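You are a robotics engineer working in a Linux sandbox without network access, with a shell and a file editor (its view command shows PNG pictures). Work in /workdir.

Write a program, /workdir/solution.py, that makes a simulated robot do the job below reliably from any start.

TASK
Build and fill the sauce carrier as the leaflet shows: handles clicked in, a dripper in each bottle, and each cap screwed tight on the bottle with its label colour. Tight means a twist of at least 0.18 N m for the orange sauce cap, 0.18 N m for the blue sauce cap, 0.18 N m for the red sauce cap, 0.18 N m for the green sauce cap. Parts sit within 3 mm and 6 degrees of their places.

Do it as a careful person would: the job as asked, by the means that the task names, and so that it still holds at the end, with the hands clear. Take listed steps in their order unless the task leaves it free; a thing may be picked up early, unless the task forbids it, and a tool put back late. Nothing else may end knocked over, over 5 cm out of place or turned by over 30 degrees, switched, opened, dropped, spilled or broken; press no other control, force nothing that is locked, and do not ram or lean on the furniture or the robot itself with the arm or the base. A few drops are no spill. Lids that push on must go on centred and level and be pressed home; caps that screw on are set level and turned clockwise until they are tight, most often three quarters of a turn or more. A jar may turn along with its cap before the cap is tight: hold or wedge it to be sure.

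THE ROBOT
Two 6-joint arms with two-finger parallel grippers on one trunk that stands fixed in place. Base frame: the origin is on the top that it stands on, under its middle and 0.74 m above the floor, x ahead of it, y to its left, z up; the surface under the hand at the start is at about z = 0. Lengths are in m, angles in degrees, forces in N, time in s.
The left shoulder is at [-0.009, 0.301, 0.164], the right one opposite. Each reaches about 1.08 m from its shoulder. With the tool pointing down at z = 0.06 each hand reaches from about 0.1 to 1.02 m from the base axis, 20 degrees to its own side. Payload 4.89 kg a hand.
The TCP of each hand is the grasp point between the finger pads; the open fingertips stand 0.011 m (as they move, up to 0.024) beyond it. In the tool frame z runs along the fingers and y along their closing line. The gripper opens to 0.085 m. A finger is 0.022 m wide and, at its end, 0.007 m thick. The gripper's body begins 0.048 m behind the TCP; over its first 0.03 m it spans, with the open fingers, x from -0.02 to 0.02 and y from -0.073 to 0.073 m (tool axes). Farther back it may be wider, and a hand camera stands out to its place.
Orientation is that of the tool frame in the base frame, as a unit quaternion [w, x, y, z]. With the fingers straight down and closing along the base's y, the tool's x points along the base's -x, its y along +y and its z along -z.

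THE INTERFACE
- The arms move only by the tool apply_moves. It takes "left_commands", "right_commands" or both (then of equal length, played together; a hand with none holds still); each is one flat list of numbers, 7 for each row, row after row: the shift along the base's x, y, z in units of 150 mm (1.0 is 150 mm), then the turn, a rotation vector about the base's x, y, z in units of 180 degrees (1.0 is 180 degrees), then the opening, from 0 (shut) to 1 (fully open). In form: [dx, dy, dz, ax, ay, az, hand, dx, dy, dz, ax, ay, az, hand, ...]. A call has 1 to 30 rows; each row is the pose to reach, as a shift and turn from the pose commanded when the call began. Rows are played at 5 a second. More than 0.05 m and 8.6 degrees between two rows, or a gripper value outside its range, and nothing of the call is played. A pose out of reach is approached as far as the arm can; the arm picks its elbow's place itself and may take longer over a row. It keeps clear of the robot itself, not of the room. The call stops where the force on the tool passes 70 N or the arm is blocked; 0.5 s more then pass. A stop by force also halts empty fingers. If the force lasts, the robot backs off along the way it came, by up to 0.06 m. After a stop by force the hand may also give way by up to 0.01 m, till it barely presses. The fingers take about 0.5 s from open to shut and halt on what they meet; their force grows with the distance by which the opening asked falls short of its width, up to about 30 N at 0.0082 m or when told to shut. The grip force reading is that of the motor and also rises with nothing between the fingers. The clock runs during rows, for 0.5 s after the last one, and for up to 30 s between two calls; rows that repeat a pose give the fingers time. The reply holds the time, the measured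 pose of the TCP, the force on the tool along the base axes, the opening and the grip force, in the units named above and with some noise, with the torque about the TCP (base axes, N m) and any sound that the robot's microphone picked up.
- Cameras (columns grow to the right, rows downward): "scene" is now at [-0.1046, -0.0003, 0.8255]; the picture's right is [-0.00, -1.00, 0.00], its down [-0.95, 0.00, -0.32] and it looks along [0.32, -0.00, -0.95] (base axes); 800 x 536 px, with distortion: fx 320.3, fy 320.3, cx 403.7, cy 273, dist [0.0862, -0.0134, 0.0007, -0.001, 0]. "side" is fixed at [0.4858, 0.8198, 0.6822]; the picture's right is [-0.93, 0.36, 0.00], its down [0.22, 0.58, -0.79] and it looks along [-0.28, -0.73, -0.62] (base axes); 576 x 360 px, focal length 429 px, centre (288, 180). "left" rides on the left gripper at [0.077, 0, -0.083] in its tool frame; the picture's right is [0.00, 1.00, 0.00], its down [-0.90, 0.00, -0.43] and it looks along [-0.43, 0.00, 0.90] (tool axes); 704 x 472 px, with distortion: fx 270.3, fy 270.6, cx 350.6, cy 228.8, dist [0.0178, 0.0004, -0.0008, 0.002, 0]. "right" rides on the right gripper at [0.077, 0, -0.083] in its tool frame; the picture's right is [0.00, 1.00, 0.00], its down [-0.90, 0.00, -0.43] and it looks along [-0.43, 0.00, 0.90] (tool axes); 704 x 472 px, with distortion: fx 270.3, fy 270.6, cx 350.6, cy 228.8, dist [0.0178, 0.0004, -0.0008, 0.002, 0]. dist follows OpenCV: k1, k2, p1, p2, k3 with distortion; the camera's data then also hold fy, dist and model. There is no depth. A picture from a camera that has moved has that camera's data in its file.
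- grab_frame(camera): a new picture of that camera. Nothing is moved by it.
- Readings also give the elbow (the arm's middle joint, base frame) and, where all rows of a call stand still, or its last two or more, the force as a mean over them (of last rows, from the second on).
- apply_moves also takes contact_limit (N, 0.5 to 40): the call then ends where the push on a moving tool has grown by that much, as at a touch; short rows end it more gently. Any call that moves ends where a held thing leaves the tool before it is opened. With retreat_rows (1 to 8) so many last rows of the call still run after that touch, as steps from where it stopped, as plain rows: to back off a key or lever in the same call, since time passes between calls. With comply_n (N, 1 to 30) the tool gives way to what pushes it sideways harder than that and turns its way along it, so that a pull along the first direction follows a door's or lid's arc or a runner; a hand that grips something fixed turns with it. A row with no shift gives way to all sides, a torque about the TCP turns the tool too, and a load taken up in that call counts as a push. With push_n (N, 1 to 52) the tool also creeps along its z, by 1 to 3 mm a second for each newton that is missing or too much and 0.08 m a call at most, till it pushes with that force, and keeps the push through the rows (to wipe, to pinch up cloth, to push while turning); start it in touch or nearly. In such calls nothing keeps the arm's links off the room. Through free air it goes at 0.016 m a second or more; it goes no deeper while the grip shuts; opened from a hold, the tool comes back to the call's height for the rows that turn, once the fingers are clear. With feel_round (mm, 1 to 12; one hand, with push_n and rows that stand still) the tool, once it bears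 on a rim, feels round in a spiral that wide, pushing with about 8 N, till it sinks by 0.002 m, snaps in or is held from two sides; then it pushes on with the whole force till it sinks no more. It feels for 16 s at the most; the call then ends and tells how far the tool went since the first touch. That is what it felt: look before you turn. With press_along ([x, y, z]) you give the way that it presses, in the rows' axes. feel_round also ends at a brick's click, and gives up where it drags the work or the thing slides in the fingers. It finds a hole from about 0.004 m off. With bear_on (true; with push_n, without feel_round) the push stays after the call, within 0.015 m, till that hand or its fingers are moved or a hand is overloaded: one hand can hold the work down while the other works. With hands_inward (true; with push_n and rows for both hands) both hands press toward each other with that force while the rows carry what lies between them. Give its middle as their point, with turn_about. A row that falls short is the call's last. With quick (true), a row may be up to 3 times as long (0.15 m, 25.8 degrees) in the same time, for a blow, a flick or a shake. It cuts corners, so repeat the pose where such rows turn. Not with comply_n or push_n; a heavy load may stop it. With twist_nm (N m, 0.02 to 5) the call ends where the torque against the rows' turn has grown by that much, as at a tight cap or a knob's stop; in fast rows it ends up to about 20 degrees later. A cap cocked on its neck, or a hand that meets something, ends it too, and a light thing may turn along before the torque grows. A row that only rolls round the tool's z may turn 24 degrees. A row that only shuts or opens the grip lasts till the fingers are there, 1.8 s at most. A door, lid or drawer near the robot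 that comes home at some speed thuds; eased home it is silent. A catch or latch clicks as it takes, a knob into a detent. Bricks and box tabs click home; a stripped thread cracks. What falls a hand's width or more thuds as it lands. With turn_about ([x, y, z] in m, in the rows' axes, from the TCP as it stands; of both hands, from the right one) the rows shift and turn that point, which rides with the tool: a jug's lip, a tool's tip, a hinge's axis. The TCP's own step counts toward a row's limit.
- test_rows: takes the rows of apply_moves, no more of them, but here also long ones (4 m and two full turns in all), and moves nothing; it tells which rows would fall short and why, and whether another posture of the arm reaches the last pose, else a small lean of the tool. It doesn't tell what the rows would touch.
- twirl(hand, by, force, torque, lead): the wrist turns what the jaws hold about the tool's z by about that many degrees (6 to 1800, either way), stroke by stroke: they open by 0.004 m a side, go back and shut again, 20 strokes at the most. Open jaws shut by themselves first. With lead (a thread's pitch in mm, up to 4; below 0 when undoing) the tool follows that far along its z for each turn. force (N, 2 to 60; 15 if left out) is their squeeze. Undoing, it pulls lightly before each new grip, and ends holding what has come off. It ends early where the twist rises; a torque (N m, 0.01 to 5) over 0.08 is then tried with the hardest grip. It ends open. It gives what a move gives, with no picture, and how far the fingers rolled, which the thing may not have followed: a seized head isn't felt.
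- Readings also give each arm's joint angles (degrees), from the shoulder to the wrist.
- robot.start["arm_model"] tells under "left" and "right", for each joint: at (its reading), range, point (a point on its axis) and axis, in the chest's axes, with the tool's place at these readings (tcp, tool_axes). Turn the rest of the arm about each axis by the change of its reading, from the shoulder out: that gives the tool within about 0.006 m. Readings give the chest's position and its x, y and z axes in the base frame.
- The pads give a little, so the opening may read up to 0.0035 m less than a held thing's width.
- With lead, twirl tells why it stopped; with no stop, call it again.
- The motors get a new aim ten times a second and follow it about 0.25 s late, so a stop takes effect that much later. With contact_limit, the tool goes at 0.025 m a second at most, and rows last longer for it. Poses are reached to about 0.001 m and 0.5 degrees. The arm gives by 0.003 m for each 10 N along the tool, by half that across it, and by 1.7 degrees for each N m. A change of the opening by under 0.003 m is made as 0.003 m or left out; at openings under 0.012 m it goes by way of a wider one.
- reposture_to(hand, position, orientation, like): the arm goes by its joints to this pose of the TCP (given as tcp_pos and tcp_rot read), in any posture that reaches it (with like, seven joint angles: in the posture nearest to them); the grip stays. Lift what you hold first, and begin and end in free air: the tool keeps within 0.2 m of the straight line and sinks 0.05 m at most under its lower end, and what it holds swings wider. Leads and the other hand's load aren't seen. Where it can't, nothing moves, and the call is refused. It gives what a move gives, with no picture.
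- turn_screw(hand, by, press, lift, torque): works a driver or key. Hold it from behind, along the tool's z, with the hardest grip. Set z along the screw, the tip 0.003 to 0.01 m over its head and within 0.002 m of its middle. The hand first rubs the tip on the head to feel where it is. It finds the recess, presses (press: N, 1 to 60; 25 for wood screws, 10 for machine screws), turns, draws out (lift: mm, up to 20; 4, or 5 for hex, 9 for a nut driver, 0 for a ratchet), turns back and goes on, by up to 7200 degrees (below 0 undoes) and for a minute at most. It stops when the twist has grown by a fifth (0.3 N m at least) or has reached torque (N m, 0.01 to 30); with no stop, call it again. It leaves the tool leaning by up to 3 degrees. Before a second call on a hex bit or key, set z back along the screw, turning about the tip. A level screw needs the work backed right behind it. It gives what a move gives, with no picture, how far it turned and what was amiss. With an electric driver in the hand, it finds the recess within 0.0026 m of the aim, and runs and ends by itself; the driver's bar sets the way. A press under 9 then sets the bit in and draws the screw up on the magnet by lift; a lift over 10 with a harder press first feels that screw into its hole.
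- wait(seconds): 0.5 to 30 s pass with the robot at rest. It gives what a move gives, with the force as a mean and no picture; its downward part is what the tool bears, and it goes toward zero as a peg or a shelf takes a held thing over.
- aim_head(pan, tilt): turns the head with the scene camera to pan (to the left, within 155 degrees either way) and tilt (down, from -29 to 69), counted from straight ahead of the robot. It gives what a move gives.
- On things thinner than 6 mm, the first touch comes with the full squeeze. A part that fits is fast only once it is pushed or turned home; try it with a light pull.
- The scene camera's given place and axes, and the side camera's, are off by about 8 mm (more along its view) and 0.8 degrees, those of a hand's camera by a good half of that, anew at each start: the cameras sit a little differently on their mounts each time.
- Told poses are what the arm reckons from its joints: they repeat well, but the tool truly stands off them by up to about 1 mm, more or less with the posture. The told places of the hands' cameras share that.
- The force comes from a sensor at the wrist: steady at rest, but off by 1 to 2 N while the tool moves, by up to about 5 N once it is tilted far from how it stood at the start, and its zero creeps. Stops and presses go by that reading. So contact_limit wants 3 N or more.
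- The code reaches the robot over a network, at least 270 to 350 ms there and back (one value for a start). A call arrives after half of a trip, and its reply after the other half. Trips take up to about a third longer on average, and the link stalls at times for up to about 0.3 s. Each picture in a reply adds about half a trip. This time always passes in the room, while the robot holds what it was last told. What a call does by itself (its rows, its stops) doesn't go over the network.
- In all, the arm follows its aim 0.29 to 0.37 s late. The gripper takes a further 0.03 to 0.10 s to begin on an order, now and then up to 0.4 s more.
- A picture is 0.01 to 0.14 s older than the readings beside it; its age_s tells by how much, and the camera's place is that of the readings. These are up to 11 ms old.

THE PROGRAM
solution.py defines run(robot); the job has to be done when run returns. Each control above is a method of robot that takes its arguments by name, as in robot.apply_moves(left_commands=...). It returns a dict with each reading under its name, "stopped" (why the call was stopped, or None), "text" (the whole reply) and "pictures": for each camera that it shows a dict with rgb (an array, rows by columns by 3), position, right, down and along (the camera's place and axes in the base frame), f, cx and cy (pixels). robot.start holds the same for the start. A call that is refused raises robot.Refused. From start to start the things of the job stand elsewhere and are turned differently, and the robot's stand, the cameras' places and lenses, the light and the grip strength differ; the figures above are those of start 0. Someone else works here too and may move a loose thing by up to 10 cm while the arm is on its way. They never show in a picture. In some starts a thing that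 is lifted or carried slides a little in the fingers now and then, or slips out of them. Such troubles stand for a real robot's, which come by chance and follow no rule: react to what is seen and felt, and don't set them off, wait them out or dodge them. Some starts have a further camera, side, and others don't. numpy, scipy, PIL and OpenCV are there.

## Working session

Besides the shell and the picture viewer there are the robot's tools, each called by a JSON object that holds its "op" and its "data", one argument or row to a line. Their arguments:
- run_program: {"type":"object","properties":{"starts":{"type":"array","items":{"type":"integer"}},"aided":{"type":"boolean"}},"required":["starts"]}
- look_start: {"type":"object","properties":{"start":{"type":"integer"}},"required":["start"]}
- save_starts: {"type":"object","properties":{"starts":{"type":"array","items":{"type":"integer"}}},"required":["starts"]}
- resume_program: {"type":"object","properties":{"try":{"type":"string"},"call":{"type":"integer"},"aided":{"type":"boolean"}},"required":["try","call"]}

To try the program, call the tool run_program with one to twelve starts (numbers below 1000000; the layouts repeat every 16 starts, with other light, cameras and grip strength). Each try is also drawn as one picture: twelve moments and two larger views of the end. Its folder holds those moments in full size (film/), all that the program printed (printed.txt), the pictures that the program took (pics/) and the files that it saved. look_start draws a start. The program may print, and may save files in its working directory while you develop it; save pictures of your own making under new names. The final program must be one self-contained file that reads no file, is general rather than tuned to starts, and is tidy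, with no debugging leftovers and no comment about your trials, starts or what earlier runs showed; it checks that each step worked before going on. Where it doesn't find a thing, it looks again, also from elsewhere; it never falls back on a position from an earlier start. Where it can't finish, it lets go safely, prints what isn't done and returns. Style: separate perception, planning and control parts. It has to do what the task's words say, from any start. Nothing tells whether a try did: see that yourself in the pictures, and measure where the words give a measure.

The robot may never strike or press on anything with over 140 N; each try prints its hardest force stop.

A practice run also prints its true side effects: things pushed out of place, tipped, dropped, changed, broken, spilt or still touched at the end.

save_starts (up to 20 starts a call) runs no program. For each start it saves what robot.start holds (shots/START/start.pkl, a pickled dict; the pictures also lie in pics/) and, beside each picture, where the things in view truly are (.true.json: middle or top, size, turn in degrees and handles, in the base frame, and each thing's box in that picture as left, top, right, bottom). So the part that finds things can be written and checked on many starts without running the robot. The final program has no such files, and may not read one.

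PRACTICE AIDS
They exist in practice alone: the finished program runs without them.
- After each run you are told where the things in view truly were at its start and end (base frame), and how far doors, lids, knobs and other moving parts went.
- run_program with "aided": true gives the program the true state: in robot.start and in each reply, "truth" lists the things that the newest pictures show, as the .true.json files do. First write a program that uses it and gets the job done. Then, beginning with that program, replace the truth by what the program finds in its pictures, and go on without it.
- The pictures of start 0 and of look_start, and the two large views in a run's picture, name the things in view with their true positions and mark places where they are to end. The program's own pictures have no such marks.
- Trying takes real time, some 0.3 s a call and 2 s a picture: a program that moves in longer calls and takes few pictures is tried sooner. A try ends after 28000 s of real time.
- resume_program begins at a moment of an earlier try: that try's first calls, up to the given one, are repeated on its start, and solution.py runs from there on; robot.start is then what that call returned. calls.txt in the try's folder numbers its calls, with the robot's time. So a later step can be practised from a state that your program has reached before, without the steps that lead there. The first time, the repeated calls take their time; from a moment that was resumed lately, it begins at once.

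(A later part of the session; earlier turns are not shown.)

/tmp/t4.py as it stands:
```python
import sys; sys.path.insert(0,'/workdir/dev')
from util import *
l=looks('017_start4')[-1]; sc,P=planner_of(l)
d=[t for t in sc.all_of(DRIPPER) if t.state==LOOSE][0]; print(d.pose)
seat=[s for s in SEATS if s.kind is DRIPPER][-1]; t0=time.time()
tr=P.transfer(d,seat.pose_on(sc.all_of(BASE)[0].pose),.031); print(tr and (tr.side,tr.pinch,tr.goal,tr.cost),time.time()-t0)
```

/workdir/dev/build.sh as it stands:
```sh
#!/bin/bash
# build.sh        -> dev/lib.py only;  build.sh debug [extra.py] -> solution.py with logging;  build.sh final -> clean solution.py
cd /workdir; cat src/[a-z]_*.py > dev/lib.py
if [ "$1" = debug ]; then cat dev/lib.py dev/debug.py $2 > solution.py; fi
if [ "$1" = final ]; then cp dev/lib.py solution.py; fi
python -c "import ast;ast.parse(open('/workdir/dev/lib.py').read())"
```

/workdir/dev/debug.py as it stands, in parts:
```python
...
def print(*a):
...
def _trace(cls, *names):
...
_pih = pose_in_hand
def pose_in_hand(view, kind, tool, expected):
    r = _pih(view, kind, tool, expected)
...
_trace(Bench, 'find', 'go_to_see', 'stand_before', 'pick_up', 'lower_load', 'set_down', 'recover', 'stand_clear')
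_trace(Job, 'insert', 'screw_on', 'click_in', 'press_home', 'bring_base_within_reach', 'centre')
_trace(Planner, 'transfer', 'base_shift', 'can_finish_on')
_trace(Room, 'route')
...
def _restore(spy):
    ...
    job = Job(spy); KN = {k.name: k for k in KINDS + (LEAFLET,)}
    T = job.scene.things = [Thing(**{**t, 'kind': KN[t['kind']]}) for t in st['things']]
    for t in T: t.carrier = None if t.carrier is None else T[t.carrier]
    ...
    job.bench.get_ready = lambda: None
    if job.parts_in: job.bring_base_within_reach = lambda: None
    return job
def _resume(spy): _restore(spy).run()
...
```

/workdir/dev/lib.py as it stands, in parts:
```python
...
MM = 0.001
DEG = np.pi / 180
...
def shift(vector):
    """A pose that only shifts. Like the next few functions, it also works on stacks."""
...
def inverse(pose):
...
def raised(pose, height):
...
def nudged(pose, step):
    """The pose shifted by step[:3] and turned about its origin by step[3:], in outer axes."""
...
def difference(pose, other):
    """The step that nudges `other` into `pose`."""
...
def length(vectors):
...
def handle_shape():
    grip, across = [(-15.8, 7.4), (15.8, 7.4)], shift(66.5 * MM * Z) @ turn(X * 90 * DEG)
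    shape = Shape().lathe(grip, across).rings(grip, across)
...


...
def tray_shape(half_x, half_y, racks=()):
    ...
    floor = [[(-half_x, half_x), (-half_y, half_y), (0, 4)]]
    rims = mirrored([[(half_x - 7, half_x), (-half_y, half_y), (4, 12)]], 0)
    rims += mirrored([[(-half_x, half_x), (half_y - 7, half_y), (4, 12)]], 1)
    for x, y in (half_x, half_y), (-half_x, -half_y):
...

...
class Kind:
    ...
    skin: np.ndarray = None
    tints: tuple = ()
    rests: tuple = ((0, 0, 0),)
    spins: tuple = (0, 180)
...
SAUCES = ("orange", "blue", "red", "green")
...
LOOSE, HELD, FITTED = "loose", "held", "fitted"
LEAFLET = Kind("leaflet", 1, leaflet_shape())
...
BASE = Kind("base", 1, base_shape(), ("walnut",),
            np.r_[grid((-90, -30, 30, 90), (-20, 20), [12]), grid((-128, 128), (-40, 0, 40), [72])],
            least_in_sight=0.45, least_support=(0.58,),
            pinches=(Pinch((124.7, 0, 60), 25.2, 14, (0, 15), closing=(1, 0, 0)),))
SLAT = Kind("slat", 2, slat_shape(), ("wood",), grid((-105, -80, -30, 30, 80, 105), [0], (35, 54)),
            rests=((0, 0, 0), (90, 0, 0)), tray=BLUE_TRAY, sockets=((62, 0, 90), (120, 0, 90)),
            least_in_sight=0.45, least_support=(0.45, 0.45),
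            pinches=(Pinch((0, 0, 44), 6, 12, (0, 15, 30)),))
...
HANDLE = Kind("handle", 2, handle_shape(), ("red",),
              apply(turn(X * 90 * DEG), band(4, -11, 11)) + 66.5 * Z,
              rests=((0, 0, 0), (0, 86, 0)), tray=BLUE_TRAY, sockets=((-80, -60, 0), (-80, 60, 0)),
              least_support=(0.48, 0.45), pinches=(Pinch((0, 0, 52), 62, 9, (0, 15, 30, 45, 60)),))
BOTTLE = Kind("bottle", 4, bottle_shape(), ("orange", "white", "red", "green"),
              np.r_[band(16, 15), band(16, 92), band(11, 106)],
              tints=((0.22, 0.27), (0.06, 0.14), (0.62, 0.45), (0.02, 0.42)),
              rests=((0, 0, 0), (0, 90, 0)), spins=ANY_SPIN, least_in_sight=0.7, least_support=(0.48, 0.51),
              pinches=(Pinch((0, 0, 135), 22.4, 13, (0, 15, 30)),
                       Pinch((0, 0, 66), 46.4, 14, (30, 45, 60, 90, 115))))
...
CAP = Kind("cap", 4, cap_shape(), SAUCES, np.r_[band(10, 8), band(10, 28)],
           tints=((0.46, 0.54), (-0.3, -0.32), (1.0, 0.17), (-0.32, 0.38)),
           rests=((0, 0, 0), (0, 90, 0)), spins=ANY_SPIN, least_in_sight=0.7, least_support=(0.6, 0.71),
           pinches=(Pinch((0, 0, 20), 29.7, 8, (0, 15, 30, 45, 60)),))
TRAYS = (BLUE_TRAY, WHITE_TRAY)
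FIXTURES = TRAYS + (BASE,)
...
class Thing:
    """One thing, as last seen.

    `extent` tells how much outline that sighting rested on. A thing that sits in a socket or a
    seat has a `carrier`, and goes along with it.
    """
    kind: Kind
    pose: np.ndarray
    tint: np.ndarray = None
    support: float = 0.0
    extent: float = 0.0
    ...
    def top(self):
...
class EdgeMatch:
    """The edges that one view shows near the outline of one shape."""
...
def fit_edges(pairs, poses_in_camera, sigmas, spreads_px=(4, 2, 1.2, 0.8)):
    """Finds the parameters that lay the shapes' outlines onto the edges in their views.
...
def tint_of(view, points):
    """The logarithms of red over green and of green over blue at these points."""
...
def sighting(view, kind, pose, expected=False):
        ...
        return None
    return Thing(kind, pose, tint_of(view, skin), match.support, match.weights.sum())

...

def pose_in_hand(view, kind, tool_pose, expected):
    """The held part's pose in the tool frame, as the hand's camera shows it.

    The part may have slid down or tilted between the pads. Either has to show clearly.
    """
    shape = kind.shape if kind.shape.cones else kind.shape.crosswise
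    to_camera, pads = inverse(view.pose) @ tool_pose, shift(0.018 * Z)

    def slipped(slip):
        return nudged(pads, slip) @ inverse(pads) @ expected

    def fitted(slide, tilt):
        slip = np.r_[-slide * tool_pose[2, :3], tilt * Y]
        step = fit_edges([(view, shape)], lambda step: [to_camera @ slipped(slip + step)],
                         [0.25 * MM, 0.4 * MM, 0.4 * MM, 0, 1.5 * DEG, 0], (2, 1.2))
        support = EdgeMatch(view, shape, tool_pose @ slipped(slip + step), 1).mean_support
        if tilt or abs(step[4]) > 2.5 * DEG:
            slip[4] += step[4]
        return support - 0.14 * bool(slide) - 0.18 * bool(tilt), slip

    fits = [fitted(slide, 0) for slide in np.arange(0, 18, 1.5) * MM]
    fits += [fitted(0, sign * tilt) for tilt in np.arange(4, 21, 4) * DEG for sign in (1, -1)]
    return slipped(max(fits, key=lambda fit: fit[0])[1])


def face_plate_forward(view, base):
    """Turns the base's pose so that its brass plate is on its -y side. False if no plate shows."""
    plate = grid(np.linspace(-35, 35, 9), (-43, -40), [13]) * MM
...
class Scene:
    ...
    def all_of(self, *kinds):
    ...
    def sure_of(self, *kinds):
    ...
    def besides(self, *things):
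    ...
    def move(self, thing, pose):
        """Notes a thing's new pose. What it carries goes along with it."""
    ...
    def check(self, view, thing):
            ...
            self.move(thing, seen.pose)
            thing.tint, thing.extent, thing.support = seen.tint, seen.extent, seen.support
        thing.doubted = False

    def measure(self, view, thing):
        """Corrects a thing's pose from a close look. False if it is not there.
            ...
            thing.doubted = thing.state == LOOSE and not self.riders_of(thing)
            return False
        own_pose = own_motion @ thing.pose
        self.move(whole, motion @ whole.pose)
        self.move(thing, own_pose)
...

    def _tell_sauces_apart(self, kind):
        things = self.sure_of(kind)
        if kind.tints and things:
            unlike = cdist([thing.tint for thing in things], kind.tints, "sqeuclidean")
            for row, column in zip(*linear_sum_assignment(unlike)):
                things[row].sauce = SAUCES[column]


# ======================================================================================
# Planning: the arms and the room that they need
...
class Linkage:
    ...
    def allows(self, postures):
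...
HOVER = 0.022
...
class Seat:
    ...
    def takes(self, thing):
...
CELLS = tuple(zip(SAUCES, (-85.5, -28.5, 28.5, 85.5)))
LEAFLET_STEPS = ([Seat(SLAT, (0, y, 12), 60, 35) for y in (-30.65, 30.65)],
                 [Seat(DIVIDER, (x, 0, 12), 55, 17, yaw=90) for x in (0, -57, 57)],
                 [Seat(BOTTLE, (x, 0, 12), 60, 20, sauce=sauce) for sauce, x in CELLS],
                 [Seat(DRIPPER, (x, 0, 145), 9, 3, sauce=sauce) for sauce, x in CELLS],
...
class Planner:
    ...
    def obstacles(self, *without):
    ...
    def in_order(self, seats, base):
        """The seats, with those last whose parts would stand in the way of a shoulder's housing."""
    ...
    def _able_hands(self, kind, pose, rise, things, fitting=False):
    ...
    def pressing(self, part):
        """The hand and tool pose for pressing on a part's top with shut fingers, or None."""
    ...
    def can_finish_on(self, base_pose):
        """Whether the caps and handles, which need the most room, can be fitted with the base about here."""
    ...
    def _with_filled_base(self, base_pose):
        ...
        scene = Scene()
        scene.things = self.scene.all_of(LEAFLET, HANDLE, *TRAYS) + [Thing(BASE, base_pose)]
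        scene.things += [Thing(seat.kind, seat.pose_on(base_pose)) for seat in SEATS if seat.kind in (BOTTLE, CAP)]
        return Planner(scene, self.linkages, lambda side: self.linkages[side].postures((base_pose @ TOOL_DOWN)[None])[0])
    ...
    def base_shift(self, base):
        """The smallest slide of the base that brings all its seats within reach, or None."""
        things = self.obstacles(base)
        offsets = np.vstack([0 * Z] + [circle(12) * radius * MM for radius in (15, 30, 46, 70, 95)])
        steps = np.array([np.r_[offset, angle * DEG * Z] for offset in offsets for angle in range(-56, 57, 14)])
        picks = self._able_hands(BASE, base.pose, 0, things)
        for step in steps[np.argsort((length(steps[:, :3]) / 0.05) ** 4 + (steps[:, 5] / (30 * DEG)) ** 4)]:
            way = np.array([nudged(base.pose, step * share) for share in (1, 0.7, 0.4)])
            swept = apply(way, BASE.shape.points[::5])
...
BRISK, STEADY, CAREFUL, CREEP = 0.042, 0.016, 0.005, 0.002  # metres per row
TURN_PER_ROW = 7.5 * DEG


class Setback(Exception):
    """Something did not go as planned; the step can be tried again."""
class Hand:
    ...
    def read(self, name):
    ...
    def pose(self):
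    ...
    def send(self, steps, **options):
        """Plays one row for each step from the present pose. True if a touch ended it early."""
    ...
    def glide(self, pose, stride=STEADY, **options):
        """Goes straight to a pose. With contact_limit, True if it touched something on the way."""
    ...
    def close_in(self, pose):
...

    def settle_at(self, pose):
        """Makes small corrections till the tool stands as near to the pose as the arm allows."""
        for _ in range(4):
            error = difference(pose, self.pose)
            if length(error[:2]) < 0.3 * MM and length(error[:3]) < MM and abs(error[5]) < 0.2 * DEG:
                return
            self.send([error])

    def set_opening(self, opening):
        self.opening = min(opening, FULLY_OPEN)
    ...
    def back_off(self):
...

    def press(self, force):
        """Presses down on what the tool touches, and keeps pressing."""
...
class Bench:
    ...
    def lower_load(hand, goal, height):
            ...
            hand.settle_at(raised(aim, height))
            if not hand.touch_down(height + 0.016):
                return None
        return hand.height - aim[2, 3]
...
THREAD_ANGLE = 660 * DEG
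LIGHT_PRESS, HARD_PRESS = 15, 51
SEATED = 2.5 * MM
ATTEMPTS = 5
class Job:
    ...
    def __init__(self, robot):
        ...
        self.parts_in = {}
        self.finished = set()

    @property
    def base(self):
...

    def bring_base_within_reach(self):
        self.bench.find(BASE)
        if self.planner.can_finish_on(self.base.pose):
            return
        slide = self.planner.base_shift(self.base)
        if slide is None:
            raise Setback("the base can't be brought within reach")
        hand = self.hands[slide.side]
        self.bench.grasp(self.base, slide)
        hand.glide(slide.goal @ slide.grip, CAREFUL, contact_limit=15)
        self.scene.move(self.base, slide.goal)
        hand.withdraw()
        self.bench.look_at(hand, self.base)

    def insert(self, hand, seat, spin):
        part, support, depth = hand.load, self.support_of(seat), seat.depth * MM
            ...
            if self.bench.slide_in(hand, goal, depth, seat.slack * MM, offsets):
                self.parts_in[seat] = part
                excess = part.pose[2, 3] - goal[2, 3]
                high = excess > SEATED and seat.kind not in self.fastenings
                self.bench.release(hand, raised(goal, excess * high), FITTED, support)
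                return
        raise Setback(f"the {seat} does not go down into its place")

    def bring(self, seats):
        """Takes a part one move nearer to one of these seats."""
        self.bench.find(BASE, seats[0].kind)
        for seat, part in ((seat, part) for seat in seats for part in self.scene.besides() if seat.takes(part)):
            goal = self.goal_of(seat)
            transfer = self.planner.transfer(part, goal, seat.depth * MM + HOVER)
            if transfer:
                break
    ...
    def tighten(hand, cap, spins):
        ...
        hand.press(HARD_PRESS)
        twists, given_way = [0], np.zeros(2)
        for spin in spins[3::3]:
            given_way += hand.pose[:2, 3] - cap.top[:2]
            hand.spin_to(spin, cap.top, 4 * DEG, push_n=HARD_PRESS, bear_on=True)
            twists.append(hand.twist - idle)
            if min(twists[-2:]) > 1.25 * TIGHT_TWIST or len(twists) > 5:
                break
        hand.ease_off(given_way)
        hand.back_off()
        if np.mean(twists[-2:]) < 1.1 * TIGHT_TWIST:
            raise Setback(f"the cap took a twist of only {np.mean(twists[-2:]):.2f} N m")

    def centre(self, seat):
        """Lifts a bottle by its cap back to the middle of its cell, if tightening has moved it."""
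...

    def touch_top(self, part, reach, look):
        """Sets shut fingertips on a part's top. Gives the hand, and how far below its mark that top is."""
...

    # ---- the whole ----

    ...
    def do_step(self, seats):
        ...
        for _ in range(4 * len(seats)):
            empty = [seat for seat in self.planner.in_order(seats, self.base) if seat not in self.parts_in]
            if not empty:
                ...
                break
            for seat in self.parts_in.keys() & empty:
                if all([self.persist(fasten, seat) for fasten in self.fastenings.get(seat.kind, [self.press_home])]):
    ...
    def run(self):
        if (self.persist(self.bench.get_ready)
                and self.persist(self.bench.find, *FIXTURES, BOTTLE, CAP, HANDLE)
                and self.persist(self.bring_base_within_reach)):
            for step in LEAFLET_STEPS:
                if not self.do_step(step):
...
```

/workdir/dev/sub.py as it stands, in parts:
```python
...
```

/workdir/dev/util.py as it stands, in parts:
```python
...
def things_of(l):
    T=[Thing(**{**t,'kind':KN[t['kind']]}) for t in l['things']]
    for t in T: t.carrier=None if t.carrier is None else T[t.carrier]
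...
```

```bash
cd /workdir/dev; cat > /tmp/e.py <<'E'
import sys; sys.path.insert(0,'/workdir/dev')
from sub import *
# kit
sub('c','[(-15.8, 7.4), (15.8, 7.4)]','[(-15.4, 7.4), (15.4, 7.4)]')
sub('c','(half_x - 7, half_x)','(half_x - 4, half_x)'); sub('c','(half_y - 7, half_y)','(half_y - 4, half_y)')
sub('c','tints=((0.22, 0.27), (0.06, 0.14), (0.62, 0.45), (0.02, 0.42))','tints=((0.33, 0.36), (0.06, 0.13), (0.78, 0.5), (0.02, 0.48))')
sub('c','''    `extent` tells how much outline that sighting rested on. A thing that sits in a socket or a
    seat has a `carrier`, and goes along with it.
''','''    `extent` tells how much outline that sighting rested on, and `tints` holds the tints of all
    sightings. A thing that sits in a socket or a seat has a `carrier`, and goes along with it.
''')
sub('c','    tint: np.ndarray = None\n','    tints: tuple = ()\n')
sub('e','Thing(kind, pose, tint_of(view, skin), ','Thing(kind, pose, (tint_of(view, skin),), ')
sub('e','''            thing.tint, thing.extent, thing.support = seen.tint, seen.extent, seen.support
        thing.doubted = False
''','''            thing.extent, thing.support = seen.extent, seen.support
        thing.tints += seen.tints
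        thing.doubted = False
''')
between('e','    def _tell_sauces_apart(',None,'''    def _tell_sauces_apart(self, kind):
        """Gives the loose things of a kind the sauces that are left, so that their tints agree best."""
        things = [thing for thing in self.sure_of(kind) if thing.state == LOOSE]
        taken = [thing.sauce for thing in self.sure_of(kind) if thing.state != LOOSE]
        if kind.tints and things:
            unlike = cdist([np.median(thing.tints, axis=0) for thing in things], kind.tints, "sqeuclidean")
            for row, column in zip(*linear_sum_assignment(unlike + 100 * np.isin(SAUCES, taken))):
                things[row].sauce = SAUCES[column]
''')
# in-hand yaw
between('e','def pose_in_hand(','def face_plate_forward','''def pose_in_hand(view, kind, tool_pose, expected):
    """The held part's pose in the tool frame, as the hand's camera shows it.

    The part may have slid down or tilted between the pads, and a handle's round legs may have
    twisted there. Each of these has to show clearly.
    """
    shape = kind.shape if kind.shape.cones else kind.shape.crosswise
    to_camera, pads = inverse(view.pose) @ tool_pose, shift(0.018 * Z)
    sigmas = [0.25 * MM, 0.4 * MM, 0.4 * MM, 0, 1.5 * DEG, 2.5 * DEG * (kind is HANDLE)]

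    def slipped(slip):
        return nudged(pads, slip) @ inverse(pads) @ expected

    def fitted(slide, tilt):
        slip = np.r_[-slide * tool_pose[2, :3], tilt * Y]
        step = fit_edges([(view, shape)], lambda step: [to_camera @ slipped(slip + step)], sigmas,
                         (3, 2, 1.2) if kind is HANDLE else (2, 1.2))
        support = EdgeMatch(view, shape, tool_pose @ slipped(slip + step), 1).mean_support
        slip[4:] += step[4:] * [bool(tilt) or abs(step[4]) > 2.5 * DEG, abs(step[5]) > 0.8 * DEG]
        return support - 0.14 * bool(slide) - 0.18 * bool(tilt), slip

    fits = [fitted(slide, 0) for slide in np.arange(0, 18, 1.5) * MM]
    fits += [fitted(0, sign * tilt) for tilt in np.arange(4, 21, 4) * DEG for sign in (1, -1)]
    return slipped(max(fits, key=lambda fit: fit[0])[1])


''')
# planner
sub('g','(0, y, 12), 60, 35)','(0, y, 12), 60, 12)'); sub('g','55, 17, yaw','55, 14, yaw'); sub('g','60, 20, sauce','60, 14, sauce')
sub('g','''        scene.things = self.scene.all_of(LEAFLET, HANDLE, *TRAYS) + [Thing(BASE, base_pose)]
''','''        scene.things = [thing for thing in self.scene.sure_of(LEAFLET, HANDLE, *TRAYS) if thing.state == LOOSE]
        scene.things += [Thing(BASE, base_pose)]
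''')
sub('g','''        things = self.obstacles(base)
        offsets''','''        things = [thing for thing in self.obstacles(base) if thing.state == LOOSE]
        offsets''')
sub('g','picks = self._able_hands(BASE, base.pose, 0, things)','picks = self._able_hands(BASE, base.pose, 0, self.obstacles(base))')
sub('g','''        for step in steps[np.argsort((length(steps[:, :3]) / 0.05) ** 4 + (steps[:, 5] / (30 * DEG)) ** 4)]:
''','''        sizes = (length(steps[:, :3]) / 0.05) ** 4 + (steps[:, 5] / (30 * DEG)) ** 4
        for step in steps[np.argsort(sizes)] if picks else ():
''')
# hand
between('h','    def settle_at(','    def set_opening','''    def settle_at(self, pose):
        """Makes small corrections till the tool stands as near to the pose as the arm allows."""
        for tolerance in np.array([0.3, 0.35, 0.4, 0.5, 0.65]) * MM:
            error = difference(pose, self.pose)
            if length(error * [1, 1, 0.2, 0, 0, 0.06]) < tolerance:
                return
            self.send([error])

''')
sub('h','''    def press(self, force):''','''    def ease_ends_in(self):
        """Lowers a long load by 0.011 m. True if it bears on something before that.

        An end that bears alone would tip the load between the pads before the force tells.
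        The torque shows it, and the load is then tried a little farther from that end.
        """
        start = self.pose
        for _ in range(3):
            idle = self.read("ft_torque")
            for _ in range(2):
                touched = self.touch_down(5.5 * MM)
                tipping = (self.read("ft_torque") - idle) @ start[:3, 1]
                if touched or abs(tipping) > TIPPING_TORQUE:
                    break
            if abs(tipping) < TIPPING_TORQUE / (1 + touched):
                return touched
            self.glide(start)
            start = start @ shift(-np.sign(tipping) * 1.2 * MM * X)
            self.settle_at(start)
        self.glide(raised(start, -2 * MM))
        return True

    def press(self, force):''')
sub('h','TURN_PER_ROW = 7.5 * DEG\n','TURN_PER_ROW = 7.5 * DEG\nTIPPING_TORQUE = 0.17\n')
sub('i','''            if not hand.touch_down(height + 0.016):
                return None''','''            if not (hand.load.kind is SLAT and hand.ease_ends_in() or hand.touch_down(height + 0.016)):
                return None''')
# job
sub('i','''                self.parts_in[seat] = part
                excess = part.pose[2, 3] - goal[2, 3]
                high = excess > SEATED and seat.kind not in self.fastenings
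                self.bench.release(hand, raised(goal, excess * high), FITTED, support)
                return
        raise Setback(f"the {seat} does not go down into its place")
''','''                felt_home = part.pose[2, 3] < goal[2, 3] + SEATED
                self.bench.release(hand, goal, FITTED, support)
                self.parts_in[seat] = part
                if seat.kind not in self.fastenings and felt_home and self.scene.measure(self.bench.view_from(hand), part):
                    self.finished.add(seat)
                return
        raise Setback(f"the {seat} does not go down into its place")
''')
between('i','    def touch_top(','    # ---- the whole ----','''    def stand_to_press(self, part):
        """Brings shut fingers over a part. Gives the hand, and its pose on the part's top in the part's frame."""
        plan = self.planner.pressing(part)
        if plan is None:
            raise Setback(f"no hand can press the {part.kind.name}")
        hand, grip = self.hands[plan[0]], inverse(part.pose) @ plan[1]
        self.bench.stand_before(hand, part, grip, 0)
        return hand, grip

    def feel_height(self, seat):
        """Makes sure, by a touch on its top, of a part that was not both felt and seen to go home."""
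        part = self.parts_in[seat]
        hand, grip = self.stand_to_press(part)
        hand.close_in(raised(part.pose @ grip, 0.02))
        touched = hand.touch_down(0.026)
        excess = hand.height - (part.pose @ grip)[2, 3]
        hand.back_off()
        if not touched or excess > SEATED:
            part.pose, part.doubted = raised(part.pose, max(excess, 0)), not touched
            self.start_over(seat)

    def click_in(self, seat):
        handle = self.parts_in[seat]
        hand, grip = self.stand_to_press(handle)
        self.bench.look_at(hand, handle)
        hand.close_in(raised(handle.pose @ grip, 0.01))
        if not hand.touch_down(0.016):
            raise Setback("the fingers met no handle")
        hand.press(HARD_PRESS)
        hand.ease_off()
        hand.back_off()
        if sum(hand.snaps_heard for hand in self.hands.values()) < sum(s.kind is HANDLE for s in self.parts_in):
            raise Setback("the handle did not click")

    def start_over(self, seat):
        """Counts a seat as empty again, so that its part is taken up and fitted anew."""
        print(f"The {seat} does not sit in its place.")
        part = self.parts_in.pop(seat)
        part.state, part.carrier = LOOSE, None if part.doubted else part.carrier

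''')
sub('i','LIGHT_PRESS, HARD_PRESS = 15, 51\n','HARD_PRESS = 51\n')
between('i','            for seat in self.parts_in.keys() & empty:','        return False\n\n    def run','''            for seat in (self.parts_in.keys() & empty) - self.finished:
                results = [self.persist(fasten, seat) for fasten in self.fastenings.get(seat.kind, [self.feel_height])]
                if all(results) and seat in self.parts_in:
                    self.finished.add(seat)
''')
between('i','    def bring_base_within_reach(','    def insert(','''    def bring_base_within_reach(self):
        """Slides the base a little if the arms can't do all their work on it where it stands."""
        if self.approved_base and length(self.base.corners - self.approved_base.corners).max() < 0.015:
            return
        slide = None if self.planner.can_finish_on(self.base.pose) else self.planner.base_shift(self.base)
        if slide:
            hand = self.hands[slide.side]
            self.bench.grasp(self.base, slide)
            hand.glide(slide.goal @ slide.grip, CAREFUL, contact_limit=15)
            self.scene.move(self.base, hand.pose @ inverse(slide.grip) if False else slide.goal)
            hand.withdraw()
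            self.bench.look_at(hand, self.base)
        self.approved_base = copy.copy(self.base)

'''.replace("hand.pose @ inverse(slide.grip) if False else slide.goal","slide.goal"))
sub('i','''        self.finished = set()
''','''        self.finished = set()
        self.approved_base = None
''')
sub('i','''        self.bench.find(BASE, seats[0].kind)
''','''        self.bench.find(BASE, seats[0].kind)
        self.bring_base_within_reach()
''')
sub('i','''        for seat, part in ((seat, part) for seat in seats for part in self.scene.besides() if seat.takes(part)):
            goal = self.goal_of(seat)
            transfer = self.planner.transfer(part, goal, seat.depth * MM + HOVER)
''','''        for seat, part in itertools.product(self.planner.in_order(seats, self.base), self.scene.besides()):
            goal = self.goal_of(seat)
            transfer = seat.takes(part) and self.planner.transfer(part, goal, seat.depth * MM + HOVER)
''')
sub('i','for seat in self.planner.in_order(seats, self.base) if seat not in','for seat in seats if seat not in')
sub('i','''        if (self.persist(self.bench.get_ready)
                and self.persist(self.bench.find, *FIXTURES, BOTTLE, CAP, HANDLE)
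                and self.persist(self.bring_base_within_reach)):
''','''        if self.persist(self.bench.get_ready) and self.persist(self.bench.find, *FIXTURES, BOTTLE, CAP, HANDLE):
''')
between('i','        twists, given_way = [0], np.zeros(2)','    def centre(','''        twists, given_way = [0], np.zeros(2)
        for spin in spins[3:27:3]:
            given_way += hand.pose[:2, 3] - cap.top[:2]
            hand.spin_to(spin, cap.top, 4 * DEG, push_n=HARD_PRESS, bear_on=True)
            twists.append(hand.twist - idle)
            if sorted(twists)[-2] > 1.35 * TIGHT_TWIST:
                break
        hand.ease_off(given_way)
        hand.back_off()
        if sorted(twists)[-2] < 1.2 * TIGHT_TWIST:
            raise Setback(f"the cap took a twist of only {sorted(twists)[-2]:.2f} N m")

''')
D='/workdir/dev/debug.py'
sub(D,"'press_home',","'feel_height',"); sub(D," 'bring_base_within_reach',","")
sub(D,"_trace(Planner, 'transfer', 'base_shift', 'can_finish_on')","_trace(Planner, 'base_shift'); _trace(Hand, 'ease_ends_in')")
sub(D,"    if job.parts_in: job.bring_base_within_reach = lambda: None\n","    if job.parts_in: job.approved_base = copy.copy(job.base)\n")
sub(D,"[Thing(**{**t, 'kind': KN[t['kind']]}) for t in st['things']]","[Thing(**{**{('tints' if k == 'tint' else k): ((v,) if k == 'tint' else v) for k, v in t.items()}, 'kind': KN[t['kind']]}) for t in st['things']]")
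sub('/workdir/dev/util.py',"[Thing(**{**t,'kind':KN[t['kind']]}) for t in l['things']]","[Thing(**{**{('tints' if k=='tint' else k):((v,) if k=='tint' else v) for k,v in t.items()},'kind':KN[t['kind']]}) for t in l['things']]")
E
python /tmp/e.py; ./build.sh debug; sed -i 's/017_start4/019_start36/' /tmp/t4.py; python /tmp/t4.py | tail -5; cat > /tmp/t5.py <<'E'
import sys; sys.path.insert(0,'/workdir/dev')
from util import *
for run in ['019_start%d'%s for s in (16,23,25,28,29,31)]:
    seen=0; out=[]
    for l in looks(run):
        h=l['hands'][l['side']]
        if h['load'] is None: seen=0; continue
        if l['things'][h['load']]['kind']!='handle' or not l['file']: continue
        seen+=1
        if seen>2: continue
        P=pose_in_hand(view_of(l),HANDLE,h['pose'],h['load_pose']); out.append(f"{l['n']}:{(difference(P,h['load_pose'])/U)[[2,4,5]].round(1)}")
    print(run,' '.join(out))
E
python /tmp/t5.py
```

```text
 [ 0.    0.    0.    1.  ]]
('right', Pinch(point=(0, 0, 6), width=20.2, bite=3, leans=(90,), closing=(0, 1, 0), on_shoulder=False), array([[ 0.34,  0.  ,  0.94,  0.19],
       [ 0.  ,  1.  ,  0.  , -0.12],
       [-0.94,  0.  ,  0.34,  0.01],
       [ 0.  ,  0.  ,  0.  ,  1.  ]]), np.float64(1.865613566750448)) 19.673743724822998
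019_start16 613:[0. 0. 0.] 616:[0. 0. 0.] 644:[0. 0. 0.] 647:[0. 0. 0.]
019_start23 696:[0. 0. 0.] 699:[0. 0. 0.] 730:[0. 0. 0.] 734:[0. 0. 0.]
019_start25 689:[0. 0. 0.] 692:[0. 0. 0.] 717:[0. 0. 0.] 720:[0.  0.  2.8]
019_start28 631:[0. 0. 0.] 635:[0. 0. 0.] 662:[ 0.  -0.   1.1] 666:[0. 0. 0.]
019_start29 579:[0. 0. 0.] 582:[0. 0. 2.] 759:[ 0.  -0.   0.9] 762:[ 0. -0.  1.] 820:[0. 0. 0.] 824:[-0.  -0.   4.3]
019_start31 569:[0. 0. 0.] 572:[0. 0. 0.] 600:[0. 0. 0.] 603:[0. 0. 0.]
```

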